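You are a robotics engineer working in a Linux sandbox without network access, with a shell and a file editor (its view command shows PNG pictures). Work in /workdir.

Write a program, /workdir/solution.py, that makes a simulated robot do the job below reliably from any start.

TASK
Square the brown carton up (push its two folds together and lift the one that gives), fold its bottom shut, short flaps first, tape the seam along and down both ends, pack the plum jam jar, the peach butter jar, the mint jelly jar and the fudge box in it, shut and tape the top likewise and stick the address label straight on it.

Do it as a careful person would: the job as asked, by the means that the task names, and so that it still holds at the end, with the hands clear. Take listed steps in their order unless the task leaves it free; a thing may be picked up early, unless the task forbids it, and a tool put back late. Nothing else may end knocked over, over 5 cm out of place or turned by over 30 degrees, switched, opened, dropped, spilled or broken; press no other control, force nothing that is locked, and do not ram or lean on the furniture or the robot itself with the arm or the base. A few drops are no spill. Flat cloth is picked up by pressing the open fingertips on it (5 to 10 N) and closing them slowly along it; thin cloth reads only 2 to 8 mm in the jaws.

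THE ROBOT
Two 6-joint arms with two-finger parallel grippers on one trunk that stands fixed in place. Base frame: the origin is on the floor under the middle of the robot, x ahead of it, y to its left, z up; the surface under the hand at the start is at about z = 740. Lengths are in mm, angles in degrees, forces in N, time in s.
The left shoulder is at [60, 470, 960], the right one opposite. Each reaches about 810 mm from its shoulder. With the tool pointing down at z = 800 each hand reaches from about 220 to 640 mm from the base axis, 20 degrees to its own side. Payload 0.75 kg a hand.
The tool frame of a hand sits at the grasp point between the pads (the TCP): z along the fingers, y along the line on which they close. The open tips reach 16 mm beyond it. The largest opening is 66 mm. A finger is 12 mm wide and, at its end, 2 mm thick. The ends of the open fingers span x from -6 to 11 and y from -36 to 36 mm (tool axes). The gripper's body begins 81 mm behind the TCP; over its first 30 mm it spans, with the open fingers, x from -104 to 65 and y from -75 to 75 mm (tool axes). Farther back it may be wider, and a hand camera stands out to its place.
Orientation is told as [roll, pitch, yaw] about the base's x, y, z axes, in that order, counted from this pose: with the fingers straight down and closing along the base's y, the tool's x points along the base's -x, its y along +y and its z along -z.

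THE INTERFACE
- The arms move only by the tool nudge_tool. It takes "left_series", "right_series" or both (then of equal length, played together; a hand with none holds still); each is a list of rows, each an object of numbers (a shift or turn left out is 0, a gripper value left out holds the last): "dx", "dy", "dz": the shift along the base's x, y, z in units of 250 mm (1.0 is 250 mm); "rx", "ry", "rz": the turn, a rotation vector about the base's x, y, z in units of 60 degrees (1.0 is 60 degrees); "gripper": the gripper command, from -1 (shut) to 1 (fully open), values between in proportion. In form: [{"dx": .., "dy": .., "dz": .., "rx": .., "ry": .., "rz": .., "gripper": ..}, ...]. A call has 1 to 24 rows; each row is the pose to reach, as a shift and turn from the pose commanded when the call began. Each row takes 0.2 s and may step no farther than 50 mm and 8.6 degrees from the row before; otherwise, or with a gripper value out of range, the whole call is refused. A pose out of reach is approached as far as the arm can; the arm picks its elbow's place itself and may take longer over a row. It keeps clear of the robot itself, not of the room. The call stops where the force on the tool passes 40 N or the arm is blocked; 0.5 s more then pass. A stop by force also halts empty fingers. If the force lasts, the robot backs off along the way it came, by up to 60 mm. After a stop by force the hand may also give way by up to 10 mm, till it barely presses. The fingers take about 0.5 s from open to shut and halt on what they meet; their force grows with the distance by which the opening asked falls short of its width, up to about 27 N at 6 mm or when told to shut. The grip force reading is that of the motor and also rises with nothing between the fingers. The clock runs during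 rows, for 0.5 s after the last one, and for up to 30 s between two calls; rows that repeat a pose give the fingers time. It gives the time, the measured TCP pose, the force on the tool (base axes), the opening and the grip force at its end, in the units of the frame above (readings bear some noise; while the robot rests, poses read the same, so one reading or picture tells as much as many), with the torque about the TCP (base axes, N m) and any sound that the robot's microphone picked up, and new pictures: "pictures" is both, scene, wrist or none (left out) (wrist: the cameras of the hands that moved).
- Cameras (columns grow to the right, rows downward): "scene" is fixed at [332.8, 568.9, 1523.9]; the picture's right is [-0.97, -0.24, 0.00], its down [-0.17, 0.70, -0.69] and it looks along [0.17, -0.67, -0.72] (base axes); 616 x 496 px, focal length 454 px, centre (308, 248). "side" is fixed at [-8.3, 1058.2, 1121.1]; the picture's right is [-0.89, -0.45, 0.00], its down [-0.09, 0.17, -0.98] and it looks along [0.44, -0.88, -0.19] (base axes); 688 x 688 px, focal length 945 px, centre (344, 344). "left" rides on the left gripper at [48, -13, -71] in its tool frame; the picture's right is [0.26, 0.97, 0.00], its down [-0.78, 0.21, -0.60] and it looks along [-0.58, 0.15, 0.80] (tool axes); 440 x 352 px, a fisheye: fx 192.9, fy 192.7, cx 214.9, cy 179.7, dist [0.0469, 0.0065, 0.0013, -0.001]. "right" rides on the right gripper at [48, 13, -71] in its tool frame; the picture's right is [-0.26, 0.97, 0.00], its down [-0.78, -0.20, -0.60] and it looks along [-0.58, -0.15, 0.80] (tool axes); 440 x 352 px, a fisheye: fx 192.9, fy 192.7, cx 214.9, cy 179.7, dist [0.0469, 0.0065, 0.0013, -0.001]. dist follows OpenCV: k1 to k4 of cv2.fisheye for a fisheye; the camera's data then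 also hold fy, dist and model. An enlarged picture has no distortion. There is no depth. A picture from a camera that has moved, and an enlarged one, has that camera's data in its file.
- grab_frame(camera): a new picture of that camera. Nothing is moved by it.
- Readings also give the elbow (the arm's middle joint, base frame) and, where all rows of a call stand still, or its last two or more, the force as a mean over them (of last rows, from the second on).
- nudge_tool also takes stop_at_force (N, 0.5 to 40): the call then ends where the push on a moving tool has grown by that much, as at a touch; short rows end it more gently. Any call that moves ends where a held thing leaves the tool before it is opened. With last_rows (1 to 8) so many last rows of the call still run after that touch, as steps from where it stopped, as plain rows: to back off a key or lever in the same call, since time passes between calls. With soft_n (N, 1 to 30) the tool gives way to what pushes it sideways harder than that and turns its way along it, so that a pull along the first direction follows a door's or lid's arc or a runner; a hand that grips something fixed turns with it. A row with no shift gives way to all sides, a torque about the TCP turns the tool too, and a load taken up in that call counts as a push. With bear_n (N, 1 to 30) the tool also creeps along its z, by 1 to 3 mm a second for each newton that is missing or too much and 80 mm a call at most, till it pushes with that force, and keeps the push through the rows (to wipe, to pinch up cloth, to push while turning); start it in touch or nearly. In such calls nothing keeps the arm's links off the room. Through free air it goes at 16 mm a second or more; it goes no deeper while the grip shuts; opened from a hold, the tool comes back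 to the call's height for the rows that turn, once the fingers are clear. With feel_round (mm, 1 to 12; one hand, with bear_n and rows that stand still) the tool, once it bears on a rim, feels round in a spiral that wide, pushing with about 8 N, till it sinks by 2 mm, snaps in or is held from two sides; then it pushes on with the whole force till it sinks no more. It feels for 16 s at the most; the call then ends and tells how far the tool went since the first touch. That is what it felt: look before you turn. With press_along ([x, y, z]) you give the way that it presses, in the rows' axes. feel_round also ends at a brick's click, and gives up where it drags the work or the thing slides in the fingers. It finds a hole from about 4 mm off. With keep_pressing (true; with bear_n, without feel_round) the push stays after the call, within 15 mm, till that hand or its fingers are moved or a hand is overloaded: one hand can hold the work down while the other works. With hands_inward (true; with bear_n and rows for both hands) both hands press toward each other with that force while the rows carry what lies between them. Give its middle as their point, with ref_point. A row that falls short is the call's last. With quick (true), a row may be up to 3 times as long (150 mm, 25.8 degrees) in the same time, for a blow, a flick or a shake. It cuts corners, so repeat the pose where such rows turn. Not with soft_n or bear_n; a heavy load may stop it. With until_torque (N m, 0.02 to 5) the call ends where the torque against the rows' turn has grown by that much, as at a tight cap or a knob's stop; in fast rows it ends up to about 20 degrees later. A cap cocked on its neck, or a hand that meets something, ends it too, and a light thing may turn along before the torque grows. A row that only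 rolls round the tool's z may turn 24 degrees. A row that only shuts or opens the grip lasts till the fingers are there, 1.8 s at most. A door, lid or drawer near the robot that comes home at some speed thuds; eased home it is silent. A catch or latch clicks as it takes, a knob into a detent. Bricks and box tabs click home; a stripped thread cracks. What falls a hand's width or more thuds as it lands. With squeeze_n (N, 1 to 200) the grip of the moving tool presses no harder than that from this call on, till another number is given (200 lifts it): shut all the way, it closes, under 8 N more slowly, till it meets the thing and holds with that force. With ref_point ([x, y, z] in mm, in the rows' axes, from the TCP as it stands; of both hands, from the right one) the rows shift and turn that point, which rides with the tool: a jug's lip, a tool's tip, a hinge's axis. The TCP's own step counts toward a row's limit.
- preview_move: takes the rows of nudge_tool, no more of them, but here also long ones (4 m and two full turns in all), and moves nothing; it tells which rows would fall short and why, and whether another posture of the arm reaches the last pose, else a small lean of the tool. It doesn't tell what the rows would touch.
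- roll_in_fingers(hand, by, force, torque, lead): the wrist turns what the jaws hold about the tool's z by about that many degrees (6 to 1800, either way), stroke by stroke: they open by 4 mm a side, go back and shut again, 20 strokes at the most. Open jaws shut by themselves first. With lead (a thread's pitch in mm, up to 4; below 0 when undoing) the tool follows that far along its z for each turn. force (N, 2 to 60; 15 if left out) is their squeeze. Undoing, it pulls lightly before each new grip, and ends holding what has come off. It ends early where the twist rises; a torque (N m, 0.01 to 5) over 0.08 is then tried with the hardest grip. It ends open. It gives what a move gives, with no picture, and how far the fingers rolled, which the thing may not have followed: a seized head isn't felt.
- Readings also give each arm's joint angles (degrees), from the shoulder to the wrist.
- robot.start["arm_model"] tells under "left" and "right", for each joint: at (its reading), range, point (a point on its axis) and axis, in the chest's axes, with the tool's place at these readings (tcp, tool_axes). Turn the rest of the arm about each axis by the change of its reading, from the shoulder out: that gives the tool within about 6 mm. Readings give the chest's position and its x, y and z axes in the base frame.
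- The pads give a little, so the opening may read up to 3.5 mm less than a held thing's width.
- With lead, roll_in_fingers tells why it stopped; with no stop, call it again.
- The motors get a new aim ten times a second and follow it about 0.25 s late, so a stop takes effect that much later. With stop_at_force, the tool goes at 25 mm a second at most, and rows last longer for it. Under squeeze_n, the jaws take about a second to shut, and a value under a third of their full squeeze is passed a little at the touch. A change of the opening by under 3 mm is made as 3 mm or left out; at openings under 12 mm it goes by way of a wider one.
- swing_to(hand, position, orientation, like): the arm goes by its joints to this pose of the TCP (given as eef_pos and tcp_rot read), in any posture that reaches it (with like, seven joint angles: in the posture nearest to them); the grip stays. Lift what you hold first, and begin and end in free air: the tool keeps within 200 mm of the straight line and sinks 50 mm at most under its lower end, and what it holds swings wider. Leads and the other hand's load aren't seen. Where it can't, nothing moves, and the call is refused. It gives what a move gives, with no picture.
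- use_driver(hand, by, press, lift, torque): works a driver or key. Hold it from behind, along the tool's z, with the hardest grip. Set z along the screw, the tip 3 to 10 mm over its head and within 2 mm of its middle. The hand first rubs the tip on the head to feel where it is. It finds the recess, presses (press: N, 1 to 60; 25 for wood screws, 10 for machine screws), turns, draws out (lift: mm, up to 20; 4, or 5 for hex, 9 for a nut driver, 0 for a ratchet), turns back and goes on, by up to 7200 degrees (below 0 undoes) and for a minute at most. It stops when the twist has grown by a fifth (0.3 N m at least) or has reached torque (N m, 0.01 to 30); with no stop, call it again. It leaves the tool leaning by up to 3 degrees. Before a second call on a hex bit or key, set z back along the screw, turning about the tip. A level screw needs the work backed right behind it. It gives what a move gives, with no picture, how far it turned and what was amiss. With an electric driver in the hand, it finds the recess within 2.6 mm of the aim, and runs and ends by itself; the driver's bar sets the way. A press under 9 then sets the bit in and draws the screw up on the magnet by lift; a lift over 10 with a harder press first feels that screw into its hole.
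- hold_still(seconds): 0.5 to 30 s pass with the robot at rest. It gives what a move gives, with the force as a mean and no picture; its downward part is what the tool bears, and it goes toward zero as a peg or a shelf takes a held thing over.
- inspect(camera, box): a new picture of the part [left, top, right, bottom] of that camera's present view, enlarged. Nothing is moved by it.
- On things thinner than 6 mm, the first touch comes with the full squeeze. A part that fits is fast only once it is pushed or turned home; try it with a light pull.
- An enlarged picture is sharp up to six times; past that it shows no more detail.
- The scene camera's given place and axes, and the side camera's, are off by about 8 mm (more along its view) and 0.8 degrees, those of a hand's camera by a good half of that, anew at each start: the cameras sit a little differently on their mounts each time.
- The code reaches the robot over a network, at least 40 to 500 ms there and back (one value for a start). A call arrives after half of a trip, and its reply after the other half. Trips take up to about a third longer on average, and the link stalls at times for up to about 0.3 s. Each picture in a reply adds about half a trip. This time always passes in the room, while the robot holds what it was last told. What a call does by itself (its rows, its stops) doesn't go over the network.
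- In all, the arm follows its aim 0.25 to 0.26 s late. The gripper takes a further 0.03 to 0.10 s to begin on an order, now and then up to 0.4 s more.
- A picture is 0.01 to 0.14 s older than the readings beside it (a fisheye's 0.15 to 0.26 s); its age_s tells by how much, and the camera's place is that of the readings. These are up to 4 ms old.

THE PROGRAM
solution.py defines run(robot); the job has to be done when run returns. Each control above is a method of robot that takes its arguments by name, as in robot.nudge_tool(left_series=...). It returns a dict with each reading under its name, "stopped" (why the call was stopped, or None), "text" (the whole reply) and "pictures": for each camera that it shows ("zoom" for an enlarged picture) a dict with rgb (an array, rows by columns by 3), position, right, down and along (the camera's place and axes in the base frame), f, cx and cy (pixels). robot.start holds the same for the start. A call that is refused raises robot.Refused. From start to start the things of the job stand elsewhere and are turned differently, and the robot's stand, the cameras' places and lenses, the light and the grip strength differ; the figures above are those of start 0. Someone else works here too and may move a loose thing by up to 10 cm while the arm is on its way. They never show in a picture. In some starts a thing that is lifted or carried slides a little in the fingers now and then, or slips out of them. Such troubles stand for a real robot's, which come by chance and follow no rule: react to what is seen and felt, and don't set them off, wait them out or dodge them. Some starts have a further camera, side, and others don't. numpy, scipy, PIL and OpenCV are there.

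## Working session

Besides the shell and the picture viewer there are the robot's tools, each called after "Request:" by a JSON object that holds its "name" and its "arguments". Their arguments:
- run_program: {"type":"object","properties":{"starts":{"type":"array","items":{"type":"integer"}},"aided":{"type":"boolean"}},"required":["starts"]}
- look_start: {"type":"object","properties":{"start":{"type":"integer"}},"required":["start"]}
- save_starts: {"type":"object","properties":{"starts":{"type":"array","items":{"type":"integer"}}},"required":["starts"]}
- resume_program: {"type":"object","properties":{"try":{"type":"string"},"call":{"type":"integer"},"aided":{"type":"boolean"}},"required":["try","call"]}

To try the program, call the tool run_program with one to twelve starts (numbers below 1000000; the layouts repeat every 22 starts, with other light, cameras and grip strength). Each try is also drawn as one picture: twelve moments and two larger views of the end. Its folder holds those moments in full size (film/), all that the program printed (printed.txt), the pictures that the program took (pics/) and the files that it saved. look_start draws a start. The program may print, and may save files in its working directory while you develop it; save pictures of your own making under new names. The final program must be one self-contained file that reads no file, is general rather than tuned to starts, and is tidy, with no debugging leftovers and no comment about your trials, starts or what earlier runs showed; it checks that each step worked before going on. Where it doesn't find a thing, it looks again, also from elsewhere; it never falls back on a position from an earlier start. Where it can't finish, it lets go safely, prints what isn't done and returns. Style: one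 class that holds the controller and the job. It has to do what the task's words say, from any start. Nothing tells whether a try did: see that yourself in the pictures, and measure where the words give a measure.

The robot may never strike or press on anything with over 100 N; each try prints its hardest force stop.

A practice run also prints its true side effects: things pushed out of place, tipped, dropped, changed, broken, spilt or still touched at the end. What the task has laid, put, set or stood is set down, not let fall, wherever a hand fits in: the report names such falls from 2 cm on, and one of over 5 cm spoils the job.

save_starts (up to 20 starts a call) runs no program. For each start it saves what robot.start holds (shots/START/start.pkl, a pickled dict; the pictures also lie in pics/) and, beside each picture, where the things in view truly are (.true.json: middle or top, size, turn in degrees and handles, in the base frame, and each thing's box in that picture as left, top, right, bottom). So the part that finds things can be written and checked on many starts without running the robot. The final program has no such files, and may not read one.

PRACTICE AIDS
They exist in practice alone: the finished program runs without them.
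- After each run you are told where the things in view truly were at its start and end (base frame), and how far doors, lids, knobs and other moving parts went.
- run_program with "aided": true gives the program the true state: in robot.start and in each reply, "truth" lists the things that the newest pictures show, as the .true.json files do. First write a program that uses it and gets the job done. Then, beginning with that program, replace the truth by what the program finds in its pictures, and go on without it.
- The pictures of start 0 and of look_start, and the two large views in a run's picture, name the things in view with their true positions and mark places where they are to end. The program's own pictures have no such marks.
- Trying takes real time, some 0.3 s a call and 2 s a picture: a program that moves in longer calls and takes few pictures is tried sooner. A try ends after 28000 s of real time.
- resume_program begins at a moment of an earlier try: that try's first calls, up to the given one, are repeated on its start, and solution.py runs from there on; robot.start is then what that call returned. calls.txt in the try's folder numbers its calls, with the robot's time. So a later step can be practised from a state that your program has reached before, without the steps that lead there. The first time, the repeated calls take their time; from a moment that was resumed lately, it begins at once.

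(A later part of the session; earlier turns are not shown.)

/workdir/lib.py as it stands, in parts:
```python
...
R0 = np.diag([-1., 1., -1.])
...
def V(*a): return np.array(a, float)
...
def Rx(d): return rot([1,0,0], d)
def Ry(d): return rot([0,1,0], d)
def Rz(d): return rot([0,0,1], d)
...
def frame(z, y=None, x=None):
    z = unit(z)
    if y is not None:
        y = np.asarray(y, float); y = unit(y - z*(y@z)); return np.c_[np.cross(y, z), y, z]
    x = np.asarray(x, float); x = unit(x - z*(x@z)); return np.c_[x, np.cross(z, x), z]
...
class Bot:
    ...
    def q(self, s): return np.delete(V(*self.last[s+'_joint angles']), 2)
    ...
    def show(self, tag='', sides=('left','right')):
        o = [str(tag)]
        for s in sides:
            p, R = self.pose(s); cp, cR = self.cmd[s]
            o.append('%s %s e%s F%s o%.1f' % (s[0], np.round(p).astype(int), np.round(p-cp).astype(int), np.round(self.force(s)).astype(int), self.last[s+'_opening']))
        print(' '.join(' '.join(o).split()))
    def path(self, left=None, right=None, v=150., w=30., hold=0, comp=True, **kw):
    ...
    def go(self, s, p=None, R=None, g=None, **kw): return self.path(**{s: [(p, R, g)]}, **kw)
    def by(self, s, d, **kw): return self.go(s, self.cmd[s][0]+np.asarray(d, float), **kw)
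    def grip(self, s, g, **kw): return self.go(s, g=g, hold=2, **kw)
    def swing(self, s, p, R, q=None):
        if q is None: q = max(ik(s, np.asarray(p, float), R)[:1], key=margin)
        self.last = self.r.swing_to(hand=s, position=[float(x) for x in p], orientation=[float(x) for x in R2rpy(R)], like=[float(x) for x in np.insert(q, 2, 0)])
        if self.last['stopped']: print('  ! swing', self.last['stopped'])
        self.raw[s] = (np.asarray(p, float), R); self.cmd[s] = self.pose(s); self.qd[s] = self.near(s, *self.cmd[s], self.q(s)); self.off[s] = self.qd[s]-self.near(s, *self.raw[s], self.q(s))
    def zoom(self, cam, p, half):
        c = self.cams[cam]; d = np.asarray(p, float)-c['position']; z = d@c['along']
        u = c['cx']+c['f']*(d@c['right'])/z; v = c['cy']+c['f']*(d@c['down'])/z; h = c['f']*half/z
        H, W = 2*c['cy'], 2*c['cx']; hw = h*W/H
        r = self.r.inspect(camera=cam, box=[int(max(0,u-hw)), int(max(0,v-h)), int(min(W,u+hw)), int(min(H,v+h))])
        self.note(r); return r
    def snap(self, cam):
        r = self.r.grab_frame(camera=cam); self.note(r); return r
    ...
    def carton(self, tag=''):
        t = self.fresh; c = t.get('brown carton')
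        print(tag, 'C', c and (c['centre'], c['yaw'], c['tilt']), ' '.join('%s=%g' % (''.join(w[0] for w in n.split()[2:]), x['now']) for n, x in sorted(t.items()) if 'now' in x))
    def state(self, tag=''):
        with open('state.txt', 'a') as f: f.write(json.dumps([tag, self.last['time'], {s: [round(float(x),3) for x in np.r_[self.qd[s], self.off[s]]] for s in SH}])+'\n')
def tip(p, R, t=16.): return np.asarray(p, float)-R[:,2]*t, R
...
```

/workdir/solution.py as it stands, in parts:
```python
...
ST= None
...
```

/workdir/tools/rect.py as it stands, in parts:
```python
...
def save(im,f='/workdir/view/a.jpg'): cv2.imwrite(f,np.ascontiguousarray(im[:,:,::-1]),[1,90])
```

View /workdir/view/a.jpg

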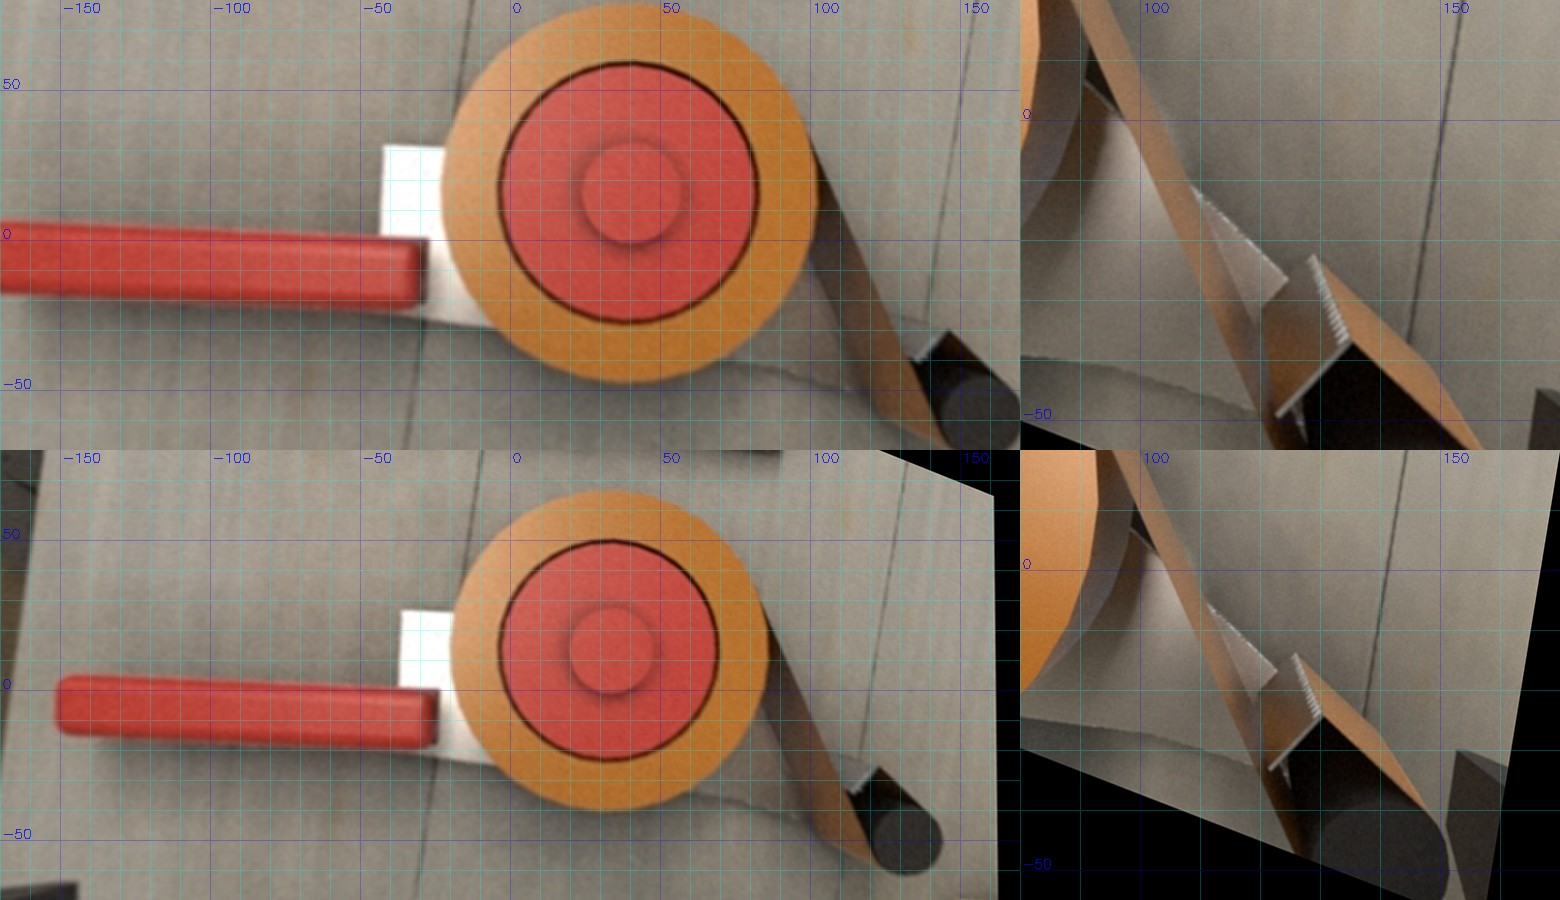

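```bash
cd /workdir
cat >> lib.py <<'E'
ROLLER = V(228,-35,0)
def gunR(al, az=0):
    a = math.radians(al); u = V(math.cos(a),0,-math.sin(a)); v = V(math.sin(a),0,math.cos(a))
    return Rz(az)@np.c_[u, v, np.cross(u, v)]
def gunpose(roller, al, az=0, grasp=V(42,0,0), Rg=R0):
    G = gunR(al, az); return np.asarray(roller, float)+G@(grasp-ROLLER), G@Rg
E
cat > exp/e5.py <<'E'
def run(robot):
    b=Bot(robot,ST)
    H=V(397,-290,769); G=Rz(6); g=H+G@V(42,0,0)
    b.swing('right',g+V(0,0,150),G@R0); b.go('right',g+V(0,0,60),G@R0,50); b.go('right',g,v=60); b.show('at')
    b.grip('right',0); b.show('grip')
    def T(): print(b.fresh.get('red tape gun'))
    b.zoom('scene',g,120); T()
    b.by('right',(0,0,30),v=40); b.show('lift'); b.zoom('side',g,150); T()
    b.by('right',(0,0,120),v=80); b.show('lift'); b.zoom('side',g+V(50,0,150),150); T()
    b.go('right',*gunpose(V(560,-60,850),45),w=20); b.show('work'); print(b.last['right_wrist_torque'],b.q('right'))
    b.zoom('side',V(480,-60,900),170); T(); b.snap('right')
    RL=Rx(-20)@frame(V(0,0,-1),x=V(0,1,0))
    b.swing('left',V(465,120,900),RL); b.go('left',*tip((465,100,760),RL)); b.go('left',*tip((465,100,742),RL),v=20); b.show('hold')
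    b.state('ready')
    for z in (790,775,770,765,760,755,750):
        b.go('right',*gunpose(V(560,-60,z),45),v=40); b.show(z,['right']); print(b.last['right_wrist_torque'])
    b.zoom('side',V(520,-60,790),90); T()
    for x in (540,500,450):
        b.go('right',*gunpose(V(x,-60,750),45),v=40); b.show(x,['right']); print(b.last['right_wrist_torque'])
    b.zoom('side',V(500,-60,790),110); T(); print(b.fresh.keys())
    b.state('laid')
E
./mk exp/e5.py 2
```

```text
(no output)
```

Request:
{"name": "run_program", "arguments": {"starts": [2], "aided": true}}

```text
start 2: the program ran to its end; ended at 34 s after 28 calls; force stops 0; side effects: parcel left is still touched; parcel gun is still touched; picture: runs/011_start2/film.png
truly, at the start (base frame, mm): brown carton middle [465.0, 82.0, 742.0], turned -90.0 degrees; plum jam jar middle [665.0, 209.0, 773.0], turned -21.0 degrees; brown carton inside top [423.0, 82.0, 816.0], turned -90.0 degrees; peach butter jar middle [664.0, 446.0, 773.0], turned -117.0 degrees; mint jelly jar middle [583.0, -393.0, 773.0], turned -55.0 degrees; fudge box middle [712.0, -365.0, 760.0], turned 94.0 degrees; address label middle [415.0, 380.0, 815.0], turned -90.0 degrees; brown carton left bottom flap middle [384.0, 110.0, 748.0], turned to 0.0 degrees (shut 90.0, open 0.0); label feeder middle [441.0, 380.0, 777.0], turned -90.0 degrees; brown carton left wall middle [465.0, 110.0, 748.0], turned to 2.0 degrees (shut 90.0, open 0.0); brown carton front bottom flap middle [380.0, 82.0, 742.0], turned to 0.0 degrees (shut 90.0, open 0.0); brown carton left top flap middle [546.0, 110.0, 748.0], turned to 0.0 degrees (shut 90.0, open 0.0); brown carton front top flap middle [550.0, 82.0, 742.0],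 turned to 0.0 degrees (shut 90.0, open 0.0); brown carton back bottom flap middle [380.0, -62.0, 751.0], turned to 0.0 degrees (shut 90.0, open 0.0); brown carton back wall middle [465.0, -62.0, 751.0], turned to 178.0 degrees (shut 90.0, open 0.0); brown carton right bottom flap middle [384.0, -90.0, 744.0], turned to -0.0 degrees (shut 90.0, open 0.0)
truly, at the end (base frame, mm): brown carton middle [468.0, 79.0, 742.0], turned -90.0 degrees; plum jam jar middle [665.0, 209.0, 773.0], turned -21.0 degrees; brown carton inside top [426.0, 79.0, 816.0], turned -90.0 degrees; peach butter jar middle [664.0, 446.0, 773.0], turned -117.0 degrees; mint jelly jar middle [583.0, -393.0, 773.0], turned -55.0 degrees; fudge box middle [712.0, -365.0, 760.0], turned 94.0 degrees; address label middle [415.0, 380.0, 815.0], turned -90.0 degrees; brown carton left wall middle [469.0, 107.0, 748.0], turned to 2.0 degrees (shut 90.0, open 0.0); brown carton left top flap middle [550.0, 106.0, 748.0], turned to 0.3 degrees (shut 90.0, open 0.0); red tape gun middle [378.0, -20.0, 883.0], turned 44.0 degrees; brown carton left bottom flap middle [387.0, 107.0, 748.0], turned to 0.0 degrees (shut 90.0, open 0.0); brown carton front top flap middle [554.0, 79.0, 742.0], turned to 0.0 degrees (shut 90.0, open 0.0); brown carton front bottom flap middle [383.0, 79.0, 742.0], turned to 0.0 degrees (shut 90.0, open 0.0); brown carton back bottom flap middle [383.0, -65.0, 751.0], turned to 0.0 degrees (shut 90.0, open 0.0); brown carton back wall middle [468.0, -66.0, 751.0], turned to 178.0 degrees (shut 90.0, open 0.0); brown carton back top flap middle [553.0, -66.0, 751.0], turned to 0.0 degrees (shut 90.0, open 0.0)
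truly, parts that move: brown carton left bottom flap turns from 90 (shut) to 0 (open) degrees: 0 at the start, 0 to 0 on the way, 0 at the end; brown carton left wall turns from 90 (shut) to 0 (open) degrees: 2 at the start, 2 to 2 on the way, 2 at the end; brown carton front bottom flap turns from 90 (shut) to 0 (open) degrees: 0 at the start, 0 to 0 on the way, 0 at the end; brown carton left top flap turns from 90 (shut) to 0 (open) degrees: 0 at the start, 0 to 0.3 on the way, 0.3 at the end; brown carton front top flap turns from 90 (shut) to 0 (open) degrees: 0 at the start, 0 to 0 on the way, 0 at the end; brown carton back bottom flap turns from 90 (shut) to 0 (open) degrees: 0 at the start, 0 to 0 on the way, 0 at the end; brown carton back wall turns from 90 (shut) to 0 (open) degrees: 178 at the start, 178 to 178 on the way, 178 at the end; brown carton right bottom flap turns from 90 (shut) to 0 (open) degrees: -0 at the start, -0 to -0 on the way, -0 at the end
5.0, 'tilt': 0, 'foot_top_z': [740.0, 798.0], 'handles': [[397.0, -285.0, 769.0]]}
lift l [ 364 205 1026] e[0 0 0] F[0 0 0] o66.1 r [ 438 -285 795] e[-1 0 -4] F[ 0 1 -7] o21.7
{'name': 'red tape gun', 'centre': [487.0, -256.0, 788.0], 'size': [307.0, 125.0, 58.0], 'yaw': 10.0, 'tilt': 8, 'foot_top_z': [735.0, 840.0], 'handles': [[399.0, -289.0, 802.0]]}
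lift l [ 364 205 1026] e[0 0 0] F[ 0 -1 0] o66.1 r [ 438 -285 915] e[ 0 1 -4] F[ 0 0 -7] o21.7
{'name': 'red tape gun', 'centre': [483.0, -259.0, 878.0], 'size': [307.0, 125.0, 58.0], 'yaw': 8.0, 'tilt': 39, 'foot_top_z': [757.0, 999.0], 'handles': [[414.0, -286.0, 937.0]]}
work l [ 364 205 1026] e[0 0 0] F[-1 0 0] o66.1 r [452 -60 997] e[ -1 0 -10] F[ 0 0 -3] o21.7
[-0.36, 0.25, -0.14] [ 28.1  31.6  96.  106.8  67.4   5.4]
{'name': 'red tape gun', 'centre': [486.0, -17.0, 967.0], 'size': [307.0, 125.0, 58.0], 'yaw': 49.0, 'tilt': 113, 'foot_top_z': [823.0, 1111.0], 'handles': [[424.0, -76.0, 1008.0]]}
hold l [471 102 771] e[ 6 -4 14] F[-7 6 15] o65.1 r [452 -60 995] e[ -1 0 -12] F[ 0 -2 -2] o21.7
790 r [451 -59 938] e[-2 1 -8] F[-3 -3 -2] o21.7
[-0.31, 0.24, -0.05]
775 r [452 -59 923] e[-2 1 -8] F[-5 -2 -1] o21.7
[-0.33, 0.17, -0.08]
770 r [453 -58 921] e[ 0 2 -5] F[-4 -2 -1] o21.7
[-0.18, 0.11, -0.06]
765 r [453 -58 920] e[ 0 2 -2] F[-4 -2 2] o21.7
[-0.13, -0.01, -0.06]
760 r [453 -58 917] e[0 2 1] F[-4 -2 2] o21.7
[0.03, -0.15, -0.09]
755 r [454 -58 914] e[0 2 2] F[-4 -2 4] o21.7
[0.19, -0.24, -0.09]
750 r [454 -58 911] e[1 2 4] F[-3 -2 3] o21.7
[0.19, -0.35, -0.04]
{'name': 'red tape gun', 'centre': [488.0, -17.0, 884.0], 'size': [307.0, 125.0, 58.0], 'yaw': 44.0, 'tilt': 111, 'foot_top_z': [743.0, 1025.0], 'handles': [[420.0, -72.0, 922.0]]}
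540 r [435 -60 908] e[2 0 2] F[ 4 2 -2] o22.0
[0.19, -0.35, -0.11]
500 r [396 -60 908] e[3 0 2] F[ 4 2 -3] o22.0
[0.1, -0.26, -0.11]
450 r [346 -60 908] e[2 0 1] F[ 3 2 -3] o22.0
[0.04, -0.22, -0.07]
{'name': 'red tape gun', 'centre': [378.0, -20.0, 883.0], 'size': [307.0, 125.0, 58.0], 'yaw': 44.0, 'tilt': 112, 'foot_top_z': [743.0, 1023.0], 'handles': [[310.0, -75.0, 919.0]]}
dict_keys(['brown carton', 'plum jam jar', 'brown carton inside', 'peach butter jar', 'mint jelly jar', 'fudge box', 'address label', 'brown carton left wall', 'brown carton left top flap', 'red tape gun', 'brown carton left bottom flap', 'brown carton front top flap', 'brown carton front bottom flap', 'brown carton back bottom flap', 'brown carton back wall', 'brown carton back top flap'])
```

```bash
cd /workdir; ./pv 11 4 480; head -12 runs/011*/printed.txt
```

```text
at l [ 364 205 1026] e[0 0 0] F[0 0 0] o66.1 r [ 439 -285 769] e[0 1 0] F[1 0 1] o50.0
grip l [ 364 205 1026] e[0 0 0] F[ 0 -1 0] o66.1 r [ 439 -285 768] e[ 0 1 -1] F[1 0 6] o22.8
{'name': 'red tape gun', 'centre': [489.0, -260.0, 769.0], 'size': [307.0, 125.0, 58.0], 'yaw': 5.0, 'tilt': 0, 'foot_top_z': [740.0, 798.0], 'handles': [[397.0, -285.0, 769.0]]}
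lift l [ 364 205 1026] e[0 0 0] F[0 0 0] o66.1 r [ 438 -285 795] e[-1 0 -4] F[ 0 1 -7] o21.7
{'name': 'red tape gun', 'centre': [487.0, -256.0, 788.0], 'size': [307.0, 125.0, 58.0], 'yaw': 10.0, 'tilt': 8, 'foot_top_z': [735.0, 840.0], 'handles': [[399.0, -289.0, 802.0]]}
lift l [ 364 205 1026] e[0 0 0] F[ 0 -1 0] o66.1 r [ 438 -285 915] e[ 0 1 -4] F[ 0 0 -7] o21.7
{'name': 'red tape gun', 'centre': [483.0, -259.0, 878.0], 'size': [307.0, 125.0, 58.0], 'yaw': 8.0, 'tilt': 39, 'foot_top_z': [757.0, 999.0], 'handles': [[414.0, -286.0, 937.0]]}
work l [ 364 205 1026] e[0 0 0] F[-1 0 0] o66.1 r [452 -60 997] e[ -1 0 -10] F[ 0 0 -3] o21.7
[-0.36, 0.25, -0.14] [ 28.1  31.6  96.  106.8  67.4   5.4]
{'name': 'red tape gun', 'centre': [486.0, -17.0, 967.0], 'size': [307.0, 125.0, 58.0], 'yaw': 49.0, 'tilt': 113, 'foot_top_z': [823.0, 1111.0], 'handles': [[424.0, -76.0, 1008.0]]}
hold l [471 102 771] e[ 6 -4 14] F[-7 6 15] o65.1 r [452 -60 995] e[ -1 0 -12] F[ 0 -2 -2] o21.7
790 r [451 -59 938] e[-2 1 -8] F[-3 -3 -2] o21.7
```

View /workdir/view/a.jpg

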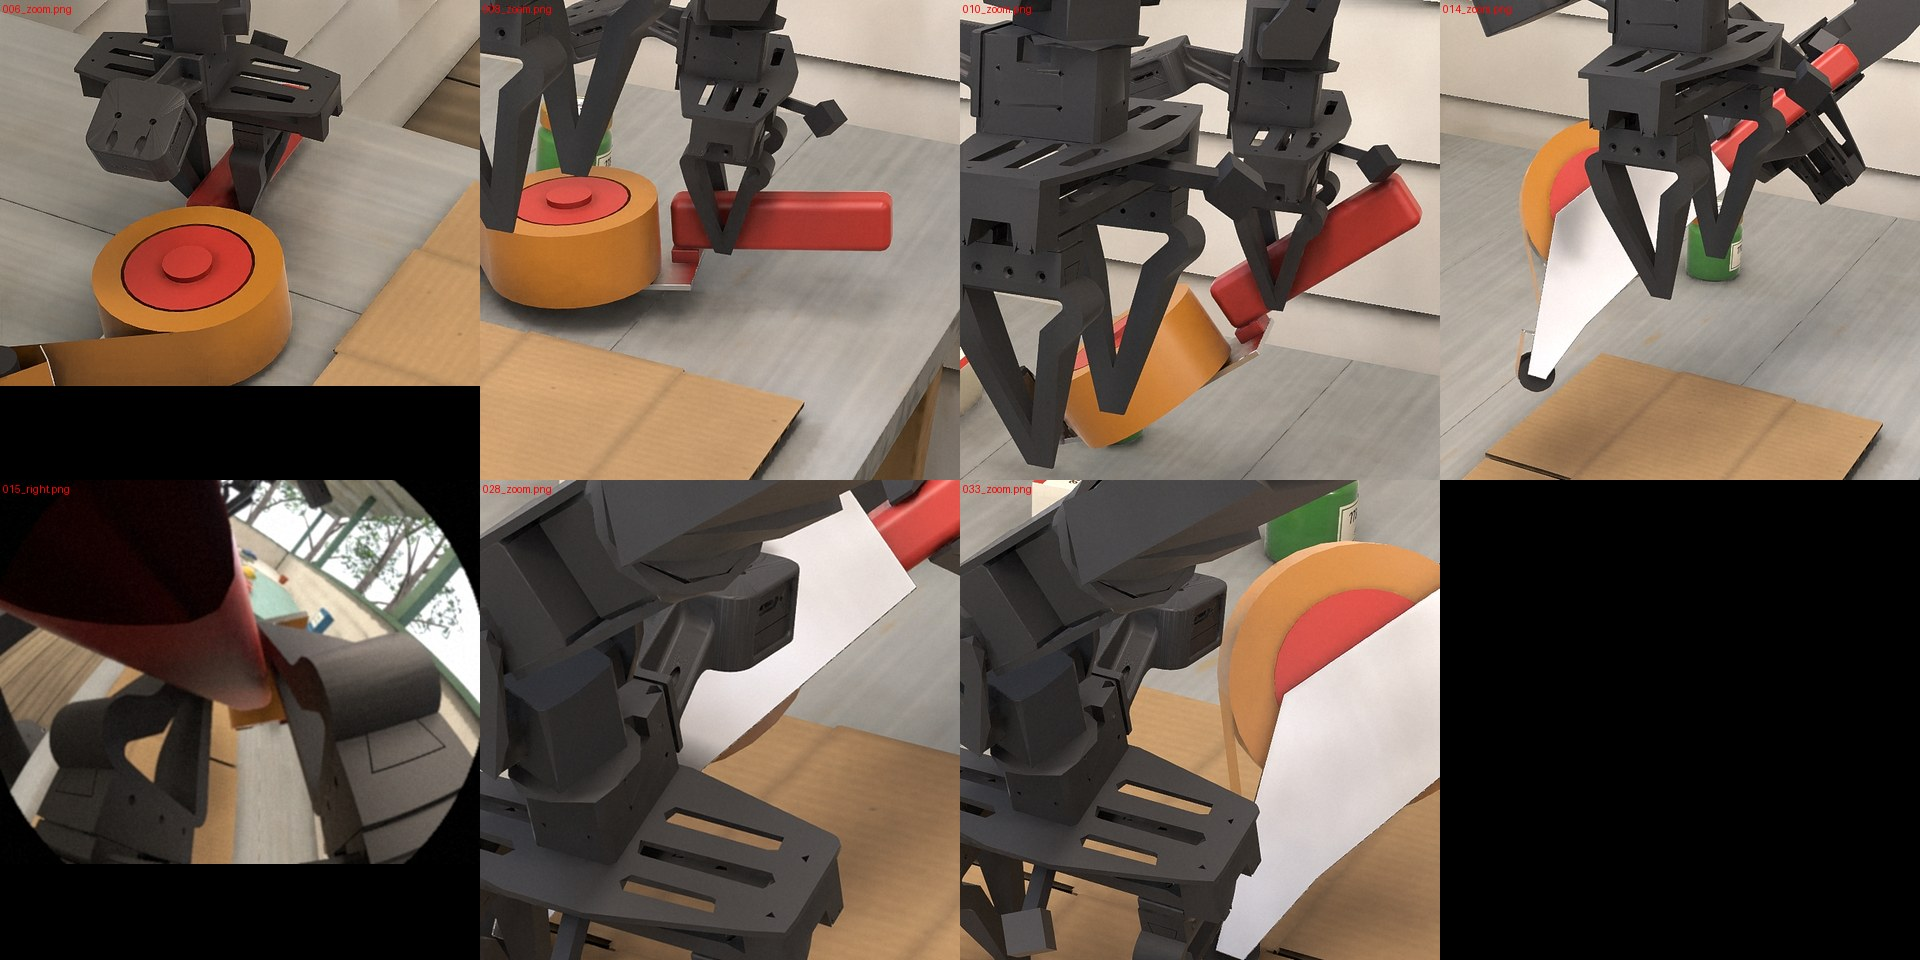

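```bash
cd /workdir
python3 -c "
from PIL import Image
m=Image.open('runs/011_start2/film.png'); print(m.size); m.convert('RGB').save('view/a.jpg',quality=85)"
```

```text
(1280, 1000)
```

View /workdir/view/a.jpg

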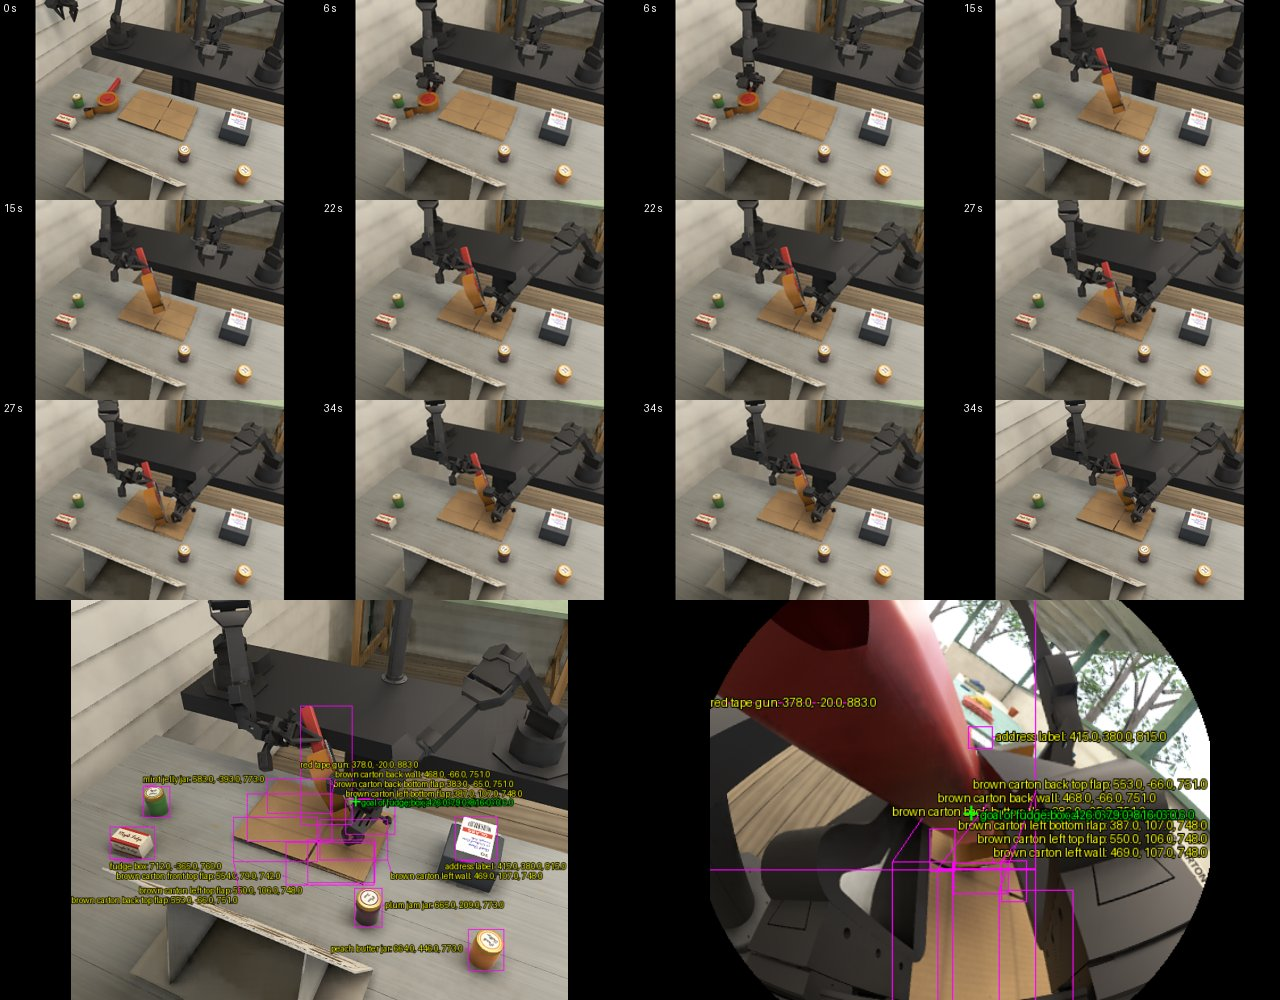

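```bash
cd /workdir; cat > exp/e5.py <<'E'
def run(robot):
    b=Bot(robot,ST)
    H=V(397,-290,769); G=Rz(6); U=-12; g=H+G@V(U,0,0)
    b.swing('right',g+V(0,0,150),G@R0); b.go('right',g+V(0,0,60),G@R0,50); b.go('right',g,v=60)
    b.grip('right',0)
    def T():
        t=b.fresh.get('red tape gun'); print(t and (t['centre'],t['yaw'],t['tilt'],t['handles'],t['foot_top_z']), b.last['right_wrist_torque']); return t
    b.path(right=[(g+V(10,0,100),None),(g+V(50,5,200),None),(g+V(80,8,290),None)],v=80); b.show('lift',['right']); b.zoom('scene',g+V(80,0,200),200); T()
    b.go('right',R=G@Ry(-25)@R0); b.show('tilt',['right']); b.zoom('scene',g+V(80,0,200),200); t=T()
    b.snap('right')
    ga=math.radians(90-t['tilt']-25); print('gamma',math.degrees(ga))
    Rg=frame(V(math.cos(ga),0,-math.sin(ga)),y=V(0,1,0))
    def gp(p,al): return gunpose(p,al,90,V(U,0,0),Rg)
    b.go('right',*gp(V(440,40,850),60),w=20); b.show('work',['right']); b.zoom('scene',V(440,-30,930),200); T()
    b.swing('left',V(465,150,900),R0); b.go('left',*tip((465,145,765),R0),30); b.go('left',*tip((465,145,743),R0),v=20); b.show('hold')
    b.go('right',*gp(V(440,20,790),60),w=20);
    b.state('ready')
    for z in (775,770,765,760,755,750):
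        b.go('right',*gp(V(440,20,z),60),v=40); b.show(z,['right'])
    b.zoom('scene',V(440,0,790),90); T()
    for y in (0,-40,-100):
        b.go('right',*gp(V(440,y,750),60),v=40); b.show(y,['right'])
    b.zoom('scene',V(440,-50,790),110); T()
    b.state('laid')
    b.go('right',*gp(V(440,-120,790),60),v=40); b.show('up',['right'])
    b.zoom('scene',V(440,-50,790),110); T(); print(b.fresh.keys())
E
./mk exp/e5.py 2
```

```text
(no output)
```

Request:
{"name": "run_program", "arguments": {"starts": [2], "aided": true}}

```text
start 2: the program ran to its end; ended at 33 s after 28 calls; force stops 0; side effects: parcel left is still touched; parcel gun is still touched; picture: runs/012_start2/film.png
truly, at the start (base frame, mm): brown carton middle [465.0, 82.0, 742.0], turned -90.0 degrees; plum jam jar middle [665.0, 209.0, 773.0], turned -21.0 degrees; brown carton inside top [423.0, 82.0, 816.0], turned -90.0 degrees; peach butter jar middle [664.0, 446.0, 773.0], turned -117.0 degrees; mint jelly jar middle [583.0, -393.0, 773.0], turned -55.0 degrees; fudge box middle [712.0, -365.0, 760.0], turned 94.0 degrees; address label middle [415.0, 380.0, 815.0], turned -90.0 degrees; brown carton left bottom flap middle [384.0, 110.0, 748.0], turned to 0.0 degrees (shut 90.0, open 0.0); label feeder middle [441.0, 380.0, 777.0], turned -90.0 degrees; brown carton left wall middle [465.0, 110.0, 748.0], turned to 2.0 degrees (shut 90.0, open 0.0); brown carton front bottom flap middle [380.0, 82.0, 742.0], turned to 0.0 degrees (shut 90.0, open 0.0); brown carton left top flap middle [546.0, 110.0, 748.0], turned to 0.0 degrees (shut 90.0, open 0.0); brown carton front top flap middle [550.0, 82.0, 742.0], turned to 0.0 degrees (shut 90.0, open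 0.0); brown carton back bottom flap middle [380.0, -62.0, 751.0], turned to 0.0 degrees (shut 90.0, open 0.0); brown carton back wall middle [465.0, -62.0, 751.0], turned to 178.0 degrees (shut 90.0, open 0.0); brown carton right bottom flap middle [384.0, -90.0, 744.0], turned to -0.0 degrees (shut 90.0, open 0.0)
truly, at the end (base frame, mm): brown carton middle [467.0, 82.0, 742.0], turned -90.0 degrees; plum jam jar middle [665.0, 209.0, 773.0], turned -21.0 degrees; brown carton inside top [425.0, 82.0, 816.0], turned -90.0 degrees; peach butter jar middle [664.0, 446.0, 773.0], turned -117.0 degrees; mint jelly jar middle [583.0, -393.0, 773.0], turned -55.0 degrees; fudge box middle [712.0, -365.0, 760.0], turned 94.0 degrees; address label middle [415.0, 380.0, 815.0], turned -90.0 degrees; brown carton left wall middle [467.0, 109.0, 748.0], turned to 2.0 degrees (shut 90.0, open 0.0); brown carton left top flap middle [548.0, 109.0, 748.0], turned to 0.0 degrees (shut 90.0, open 0.0); brown carton left bottom flap middle [386.0, 110.0, 748.0], turned to 0.0 degrees (shut 90.0, open 0.0); brown carton front top flap middle [552.0, 81.0, 742.0], turned to 0.0 degrees (shut 90.0, open 0.0); brown carton front bottom flap middle [382.0, 82.0, 742.0], turned to 0.0 degrees (shut 90.0, open 0.0); red tape gun middle [443.0, -142.0, 914.0], turned 94.0 degrees; brown carton back wall middle [466.0, -63.0, 751.0], turned to 178.0 degrees (shut 90.0, open 0.0); brown carton back top flap middle [551.0, -64.0, 751.0], turned to 0.0 degrees (shut 90.0, open 0.0); brown carton back bottom flap middle [381.0, -63.0, 751.0], turned to 0.0 degrees (shut 90.0, open 0.0)
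truly, parts that move: brown carton left bottom flap turns from 90 (shut) to 0 (open) degrees: 0 at the start, 0 to 0 on the way, 0 at the end; brown carton left wall turns from 90 (shut) to 0 (open) degrees: 2 at the start, 2 to 2 on the way, 2 at the end; brown carton front bottom flap turns from 90 (shut) to 0 (open) degrees: 0 at the start, 0 to 0 on the way, 0 at the end; brown carton left top flap turns from 90 (shut) to 0 (open) degrees: 0 at the start, 0 to 0 on the way, 0 at the end; brown carton front top flap turns from 90 (shut) to 0 (open) degrees: 0 at the start, 0 to 0 on the way, 0 at the end; brown carton back bottom flap turns from 90 (shut) to 0 (open) degrees: 0 at the start, 0 to 0 on the way, 0 at the end; brown carton back wall turns from 90 (shut) to 0 (open) degrees: 178 at the start, 178 to 178 on the way, 178 at the end; brown carton right bottom flap turns from 90 (shut) to 0 (open) degrees: -0 at the start, -0 to -0 on the way, -0 at the end
lift r [ 466 -284 1054] e[ 0 0 -4] F[-6 -2 -7] o21.7
([500.0, -264.0, 941.0], -1.0, 75, [[478.0, -281.0, 1032.0]], [783.0, 1099.0]) [-0.03, 0.07, 0.0]
tilt r [ 464 -282 1054] e[-1 1 -5] F[ 5 2 -3] o21.7
([511.0, -260.0, 946.0], 1.0, 70, [[482.0, -278.0, 1035.0]], [789.0, 1104.0]) [-0.09, 0.36, 0.01]
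gamma -5.0
work r [ 440 -51 1066] e[ 0 -1 -10] F[-5 -5 -7] o21.7
([447.0, 24.0, 966.0], 91.0, 89, [[448.0, -34.0, 1041.0]], [801.0, 1132.0]) [-0.28, -0.12, -0.05]
hold l [466 142 766] e[ 1 -3 7] F[-3 2 13] o29.4 r [ 441 -50 1062] e[ 1 0 -14] F[-1 0 -5] o23.1
775 r [ 446 -76 1013] e[ 6 -6 13] F[ 1 -5 13] o22.0
770 r [ 447 -76 1012] e[ 7 -6 16] F[ 0 -7 18] o22.0
765 r [ 450 -76 1011] e[10 -7 21] F[ 0 -9 22] o22.0
760 r [ 451 -78 1008] e[11 -8 23] F[ 0 -10 22] o22.0
755 r [ 452 -78 1006] e[12 -9 25] F[ 0 -12 25] o21.7
750 r [ 453 -79 1004] e[13 -9 28] F[ -1 -12 24] o21.7
([454.0, -3.0, 912.0], 95.0, 90, [[459.0, -64.0, 985.0]], [748.0, 1076.0]) [-0.16, 0.18, 0.14]
0 r [443 -90 992] e[ 3 -1 17] F[4 1 9] o22.8
-40 r [ 441 -125 990] e[ 1 4 14] F[4 3 6] o22.8
-100 r [ 440 -184 991] e[ 1 5 15] F[3 3 6] o22.8
([445.0, -101.0, 908.0], 91.0, 88, [[447.0, -171.0, 972.0]], [747.0, 1069.0]) [1.12, -0.14, -0.08]
up r [ 440 -211 1010] e[ 0 -1 -6] F[ 1 0 -7] o21.7
([443.0, -142.0, 913.0], 94.0, 90, [[447.0, -199.0, 989.0]], [748.0, 1079.0]) [-0.24, -0.09, -0.05]
dict_keys(['brown carton', 'plum jam jar', 'brown carton inside', 'peach butter jar', 'mint jelly jar', 'fudge box', 'address label', 'brown carton left wall', 'brown carton left top flap', 'brown carton left bottom flap', 'brown carton front top flap', 'brown carton front bottom flap', 'red tape gun', 'brown carton back wall', 'brown carton back top flap', 'brown carton back bottom flap'])
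```

```bash
cd /workdir; ./pv 12 4 480; head -8 runs/012*/printed.txt
```

```text
lift r [ 466 -284 1054] e[ 0 0 -4] F[-6 -2 -7] o21.7
([500.0, -264.0, 941.0], -1.0, 75, [[478.0, -281.0, 1032.0]], [783.0, 1099.0]) [-0.03, 0.07, 0.0]
tilt r [ 464 -282 1054] e[-1 1 -5] F[ 5 2 -3] o21.7
([511.0, -260.0, 946.0], 1.0, 70, [[482.0, -278.0, 1035.0]], [789.0, 1104.0]) [-0.09, 0.36, 0.01]
gamma -5.0
work r [ 440 -51 1066] e[ 0 -1 -10] F[-5 -5 -7] o21.7
([447.0, 24.0, 966.0], 91.0, 89, [[448.0, -34.0, 1041.0]], [801.0, 1132.0]) [-0.28, -0.12, -0.05]
hold l [466 142 766] e[ 1 -3 7] F[-3 2 13] o29.4 r [ 441 -50 1062] e[ 1 0 -14] F[-1 0 -5] o23.1
```

View /workdir/view/a.jpg

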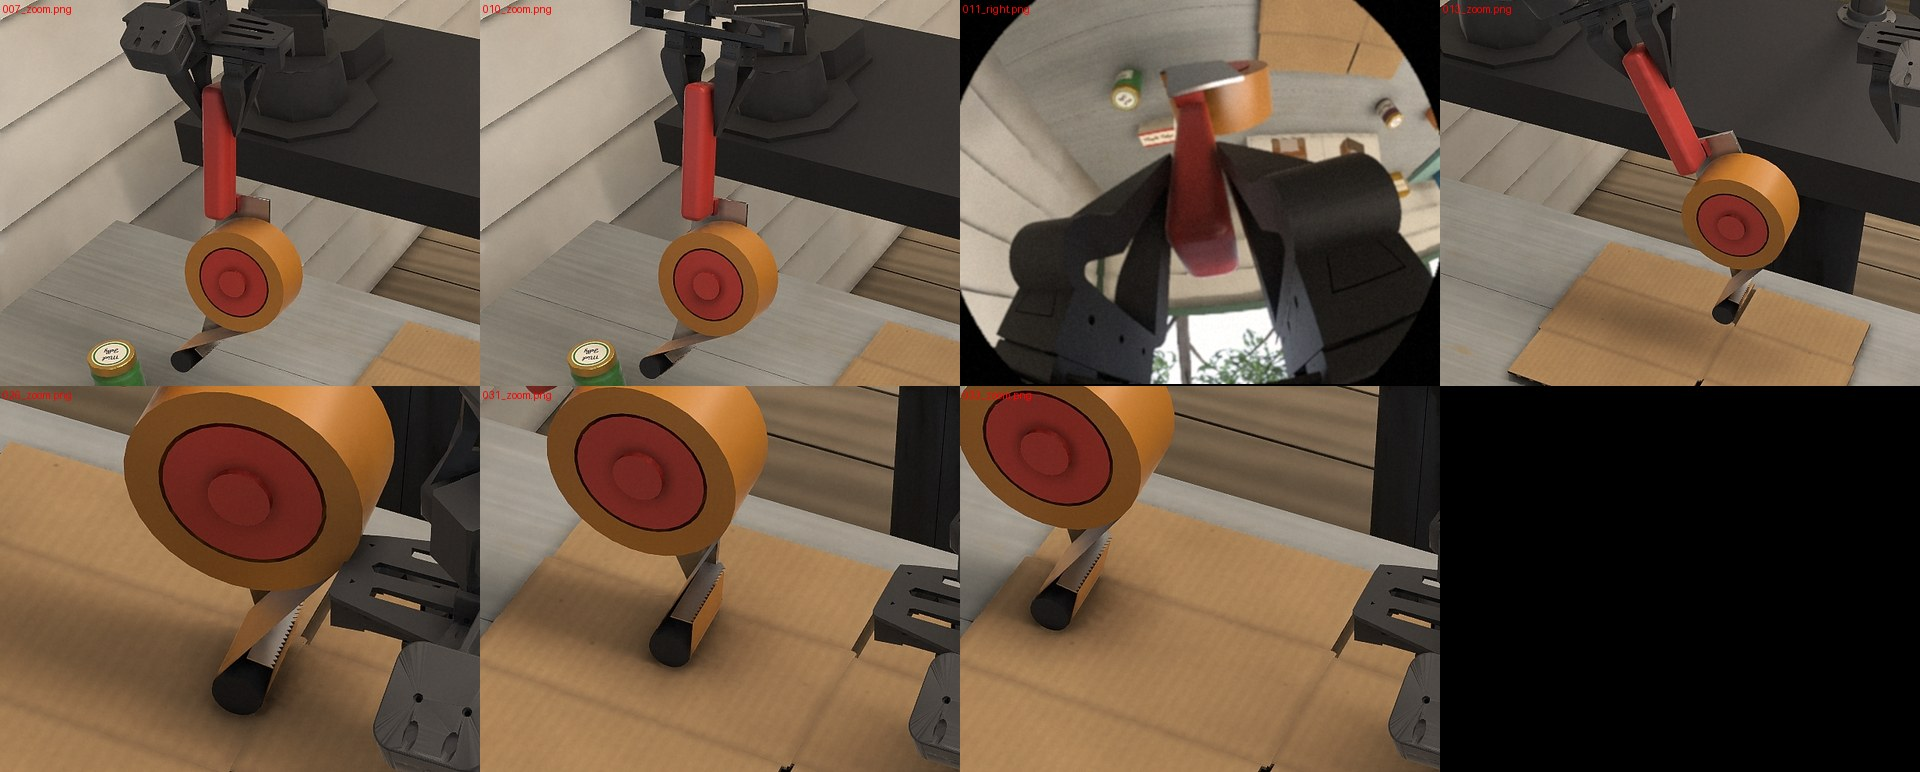

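```bash
cd /workdir
cat > exp/e6.py <<'E'
def run(robot):
    b=Bot(robot,ST)
    X=465
    def RL(t): return Rx(-t)@frame(V(0,0,-1),x=V(0,1,0))
    def RR(t): return Rx(t)@frame(V(0,0,-1),x=V(0,-1,0))
    yl=b.cmd['left'][0][1]+16*b.cmd['left'][1][1,2]; pr=b.cmd['right'][0]+16*b.cmd['right'][1][:,2]; print(yl,pr)
    def at(a,r=200):
        c,s=math.cos(math.radians(a)),math.sin(math.radians(a))
        b.path(left=[tip((X,yl-r*(1-c),744+r*s),RL(51+a*.3))],right=[tip(pr-V(0,min(a,10)*.5,0),RR(20+a*.15))],v=50); b.show(a)
    for a in (4,10,20,30,40,50):
        at(a)
        if a>4: b.zoom('scene',V(X,0,860),200); b.carton()
    b.state('over')
    for a in (40,30,20,10,0): 
        at(a)
    b.zoom('scene',V(X,0,860),200); b.carton()
    b.path(left=[(b.cmd['left'][0]+V(0,40,10),None)],right=[(b.cmd['right'][0]+V(0,-50,0),None)],v=30)
    b.zoom('scene',V(X,0,860),200); b.carton()
    b.state('done')
E
./mk exp/e6.py 2 9 sq
```

```text
resume /workdir/runs/009_start2 25
```

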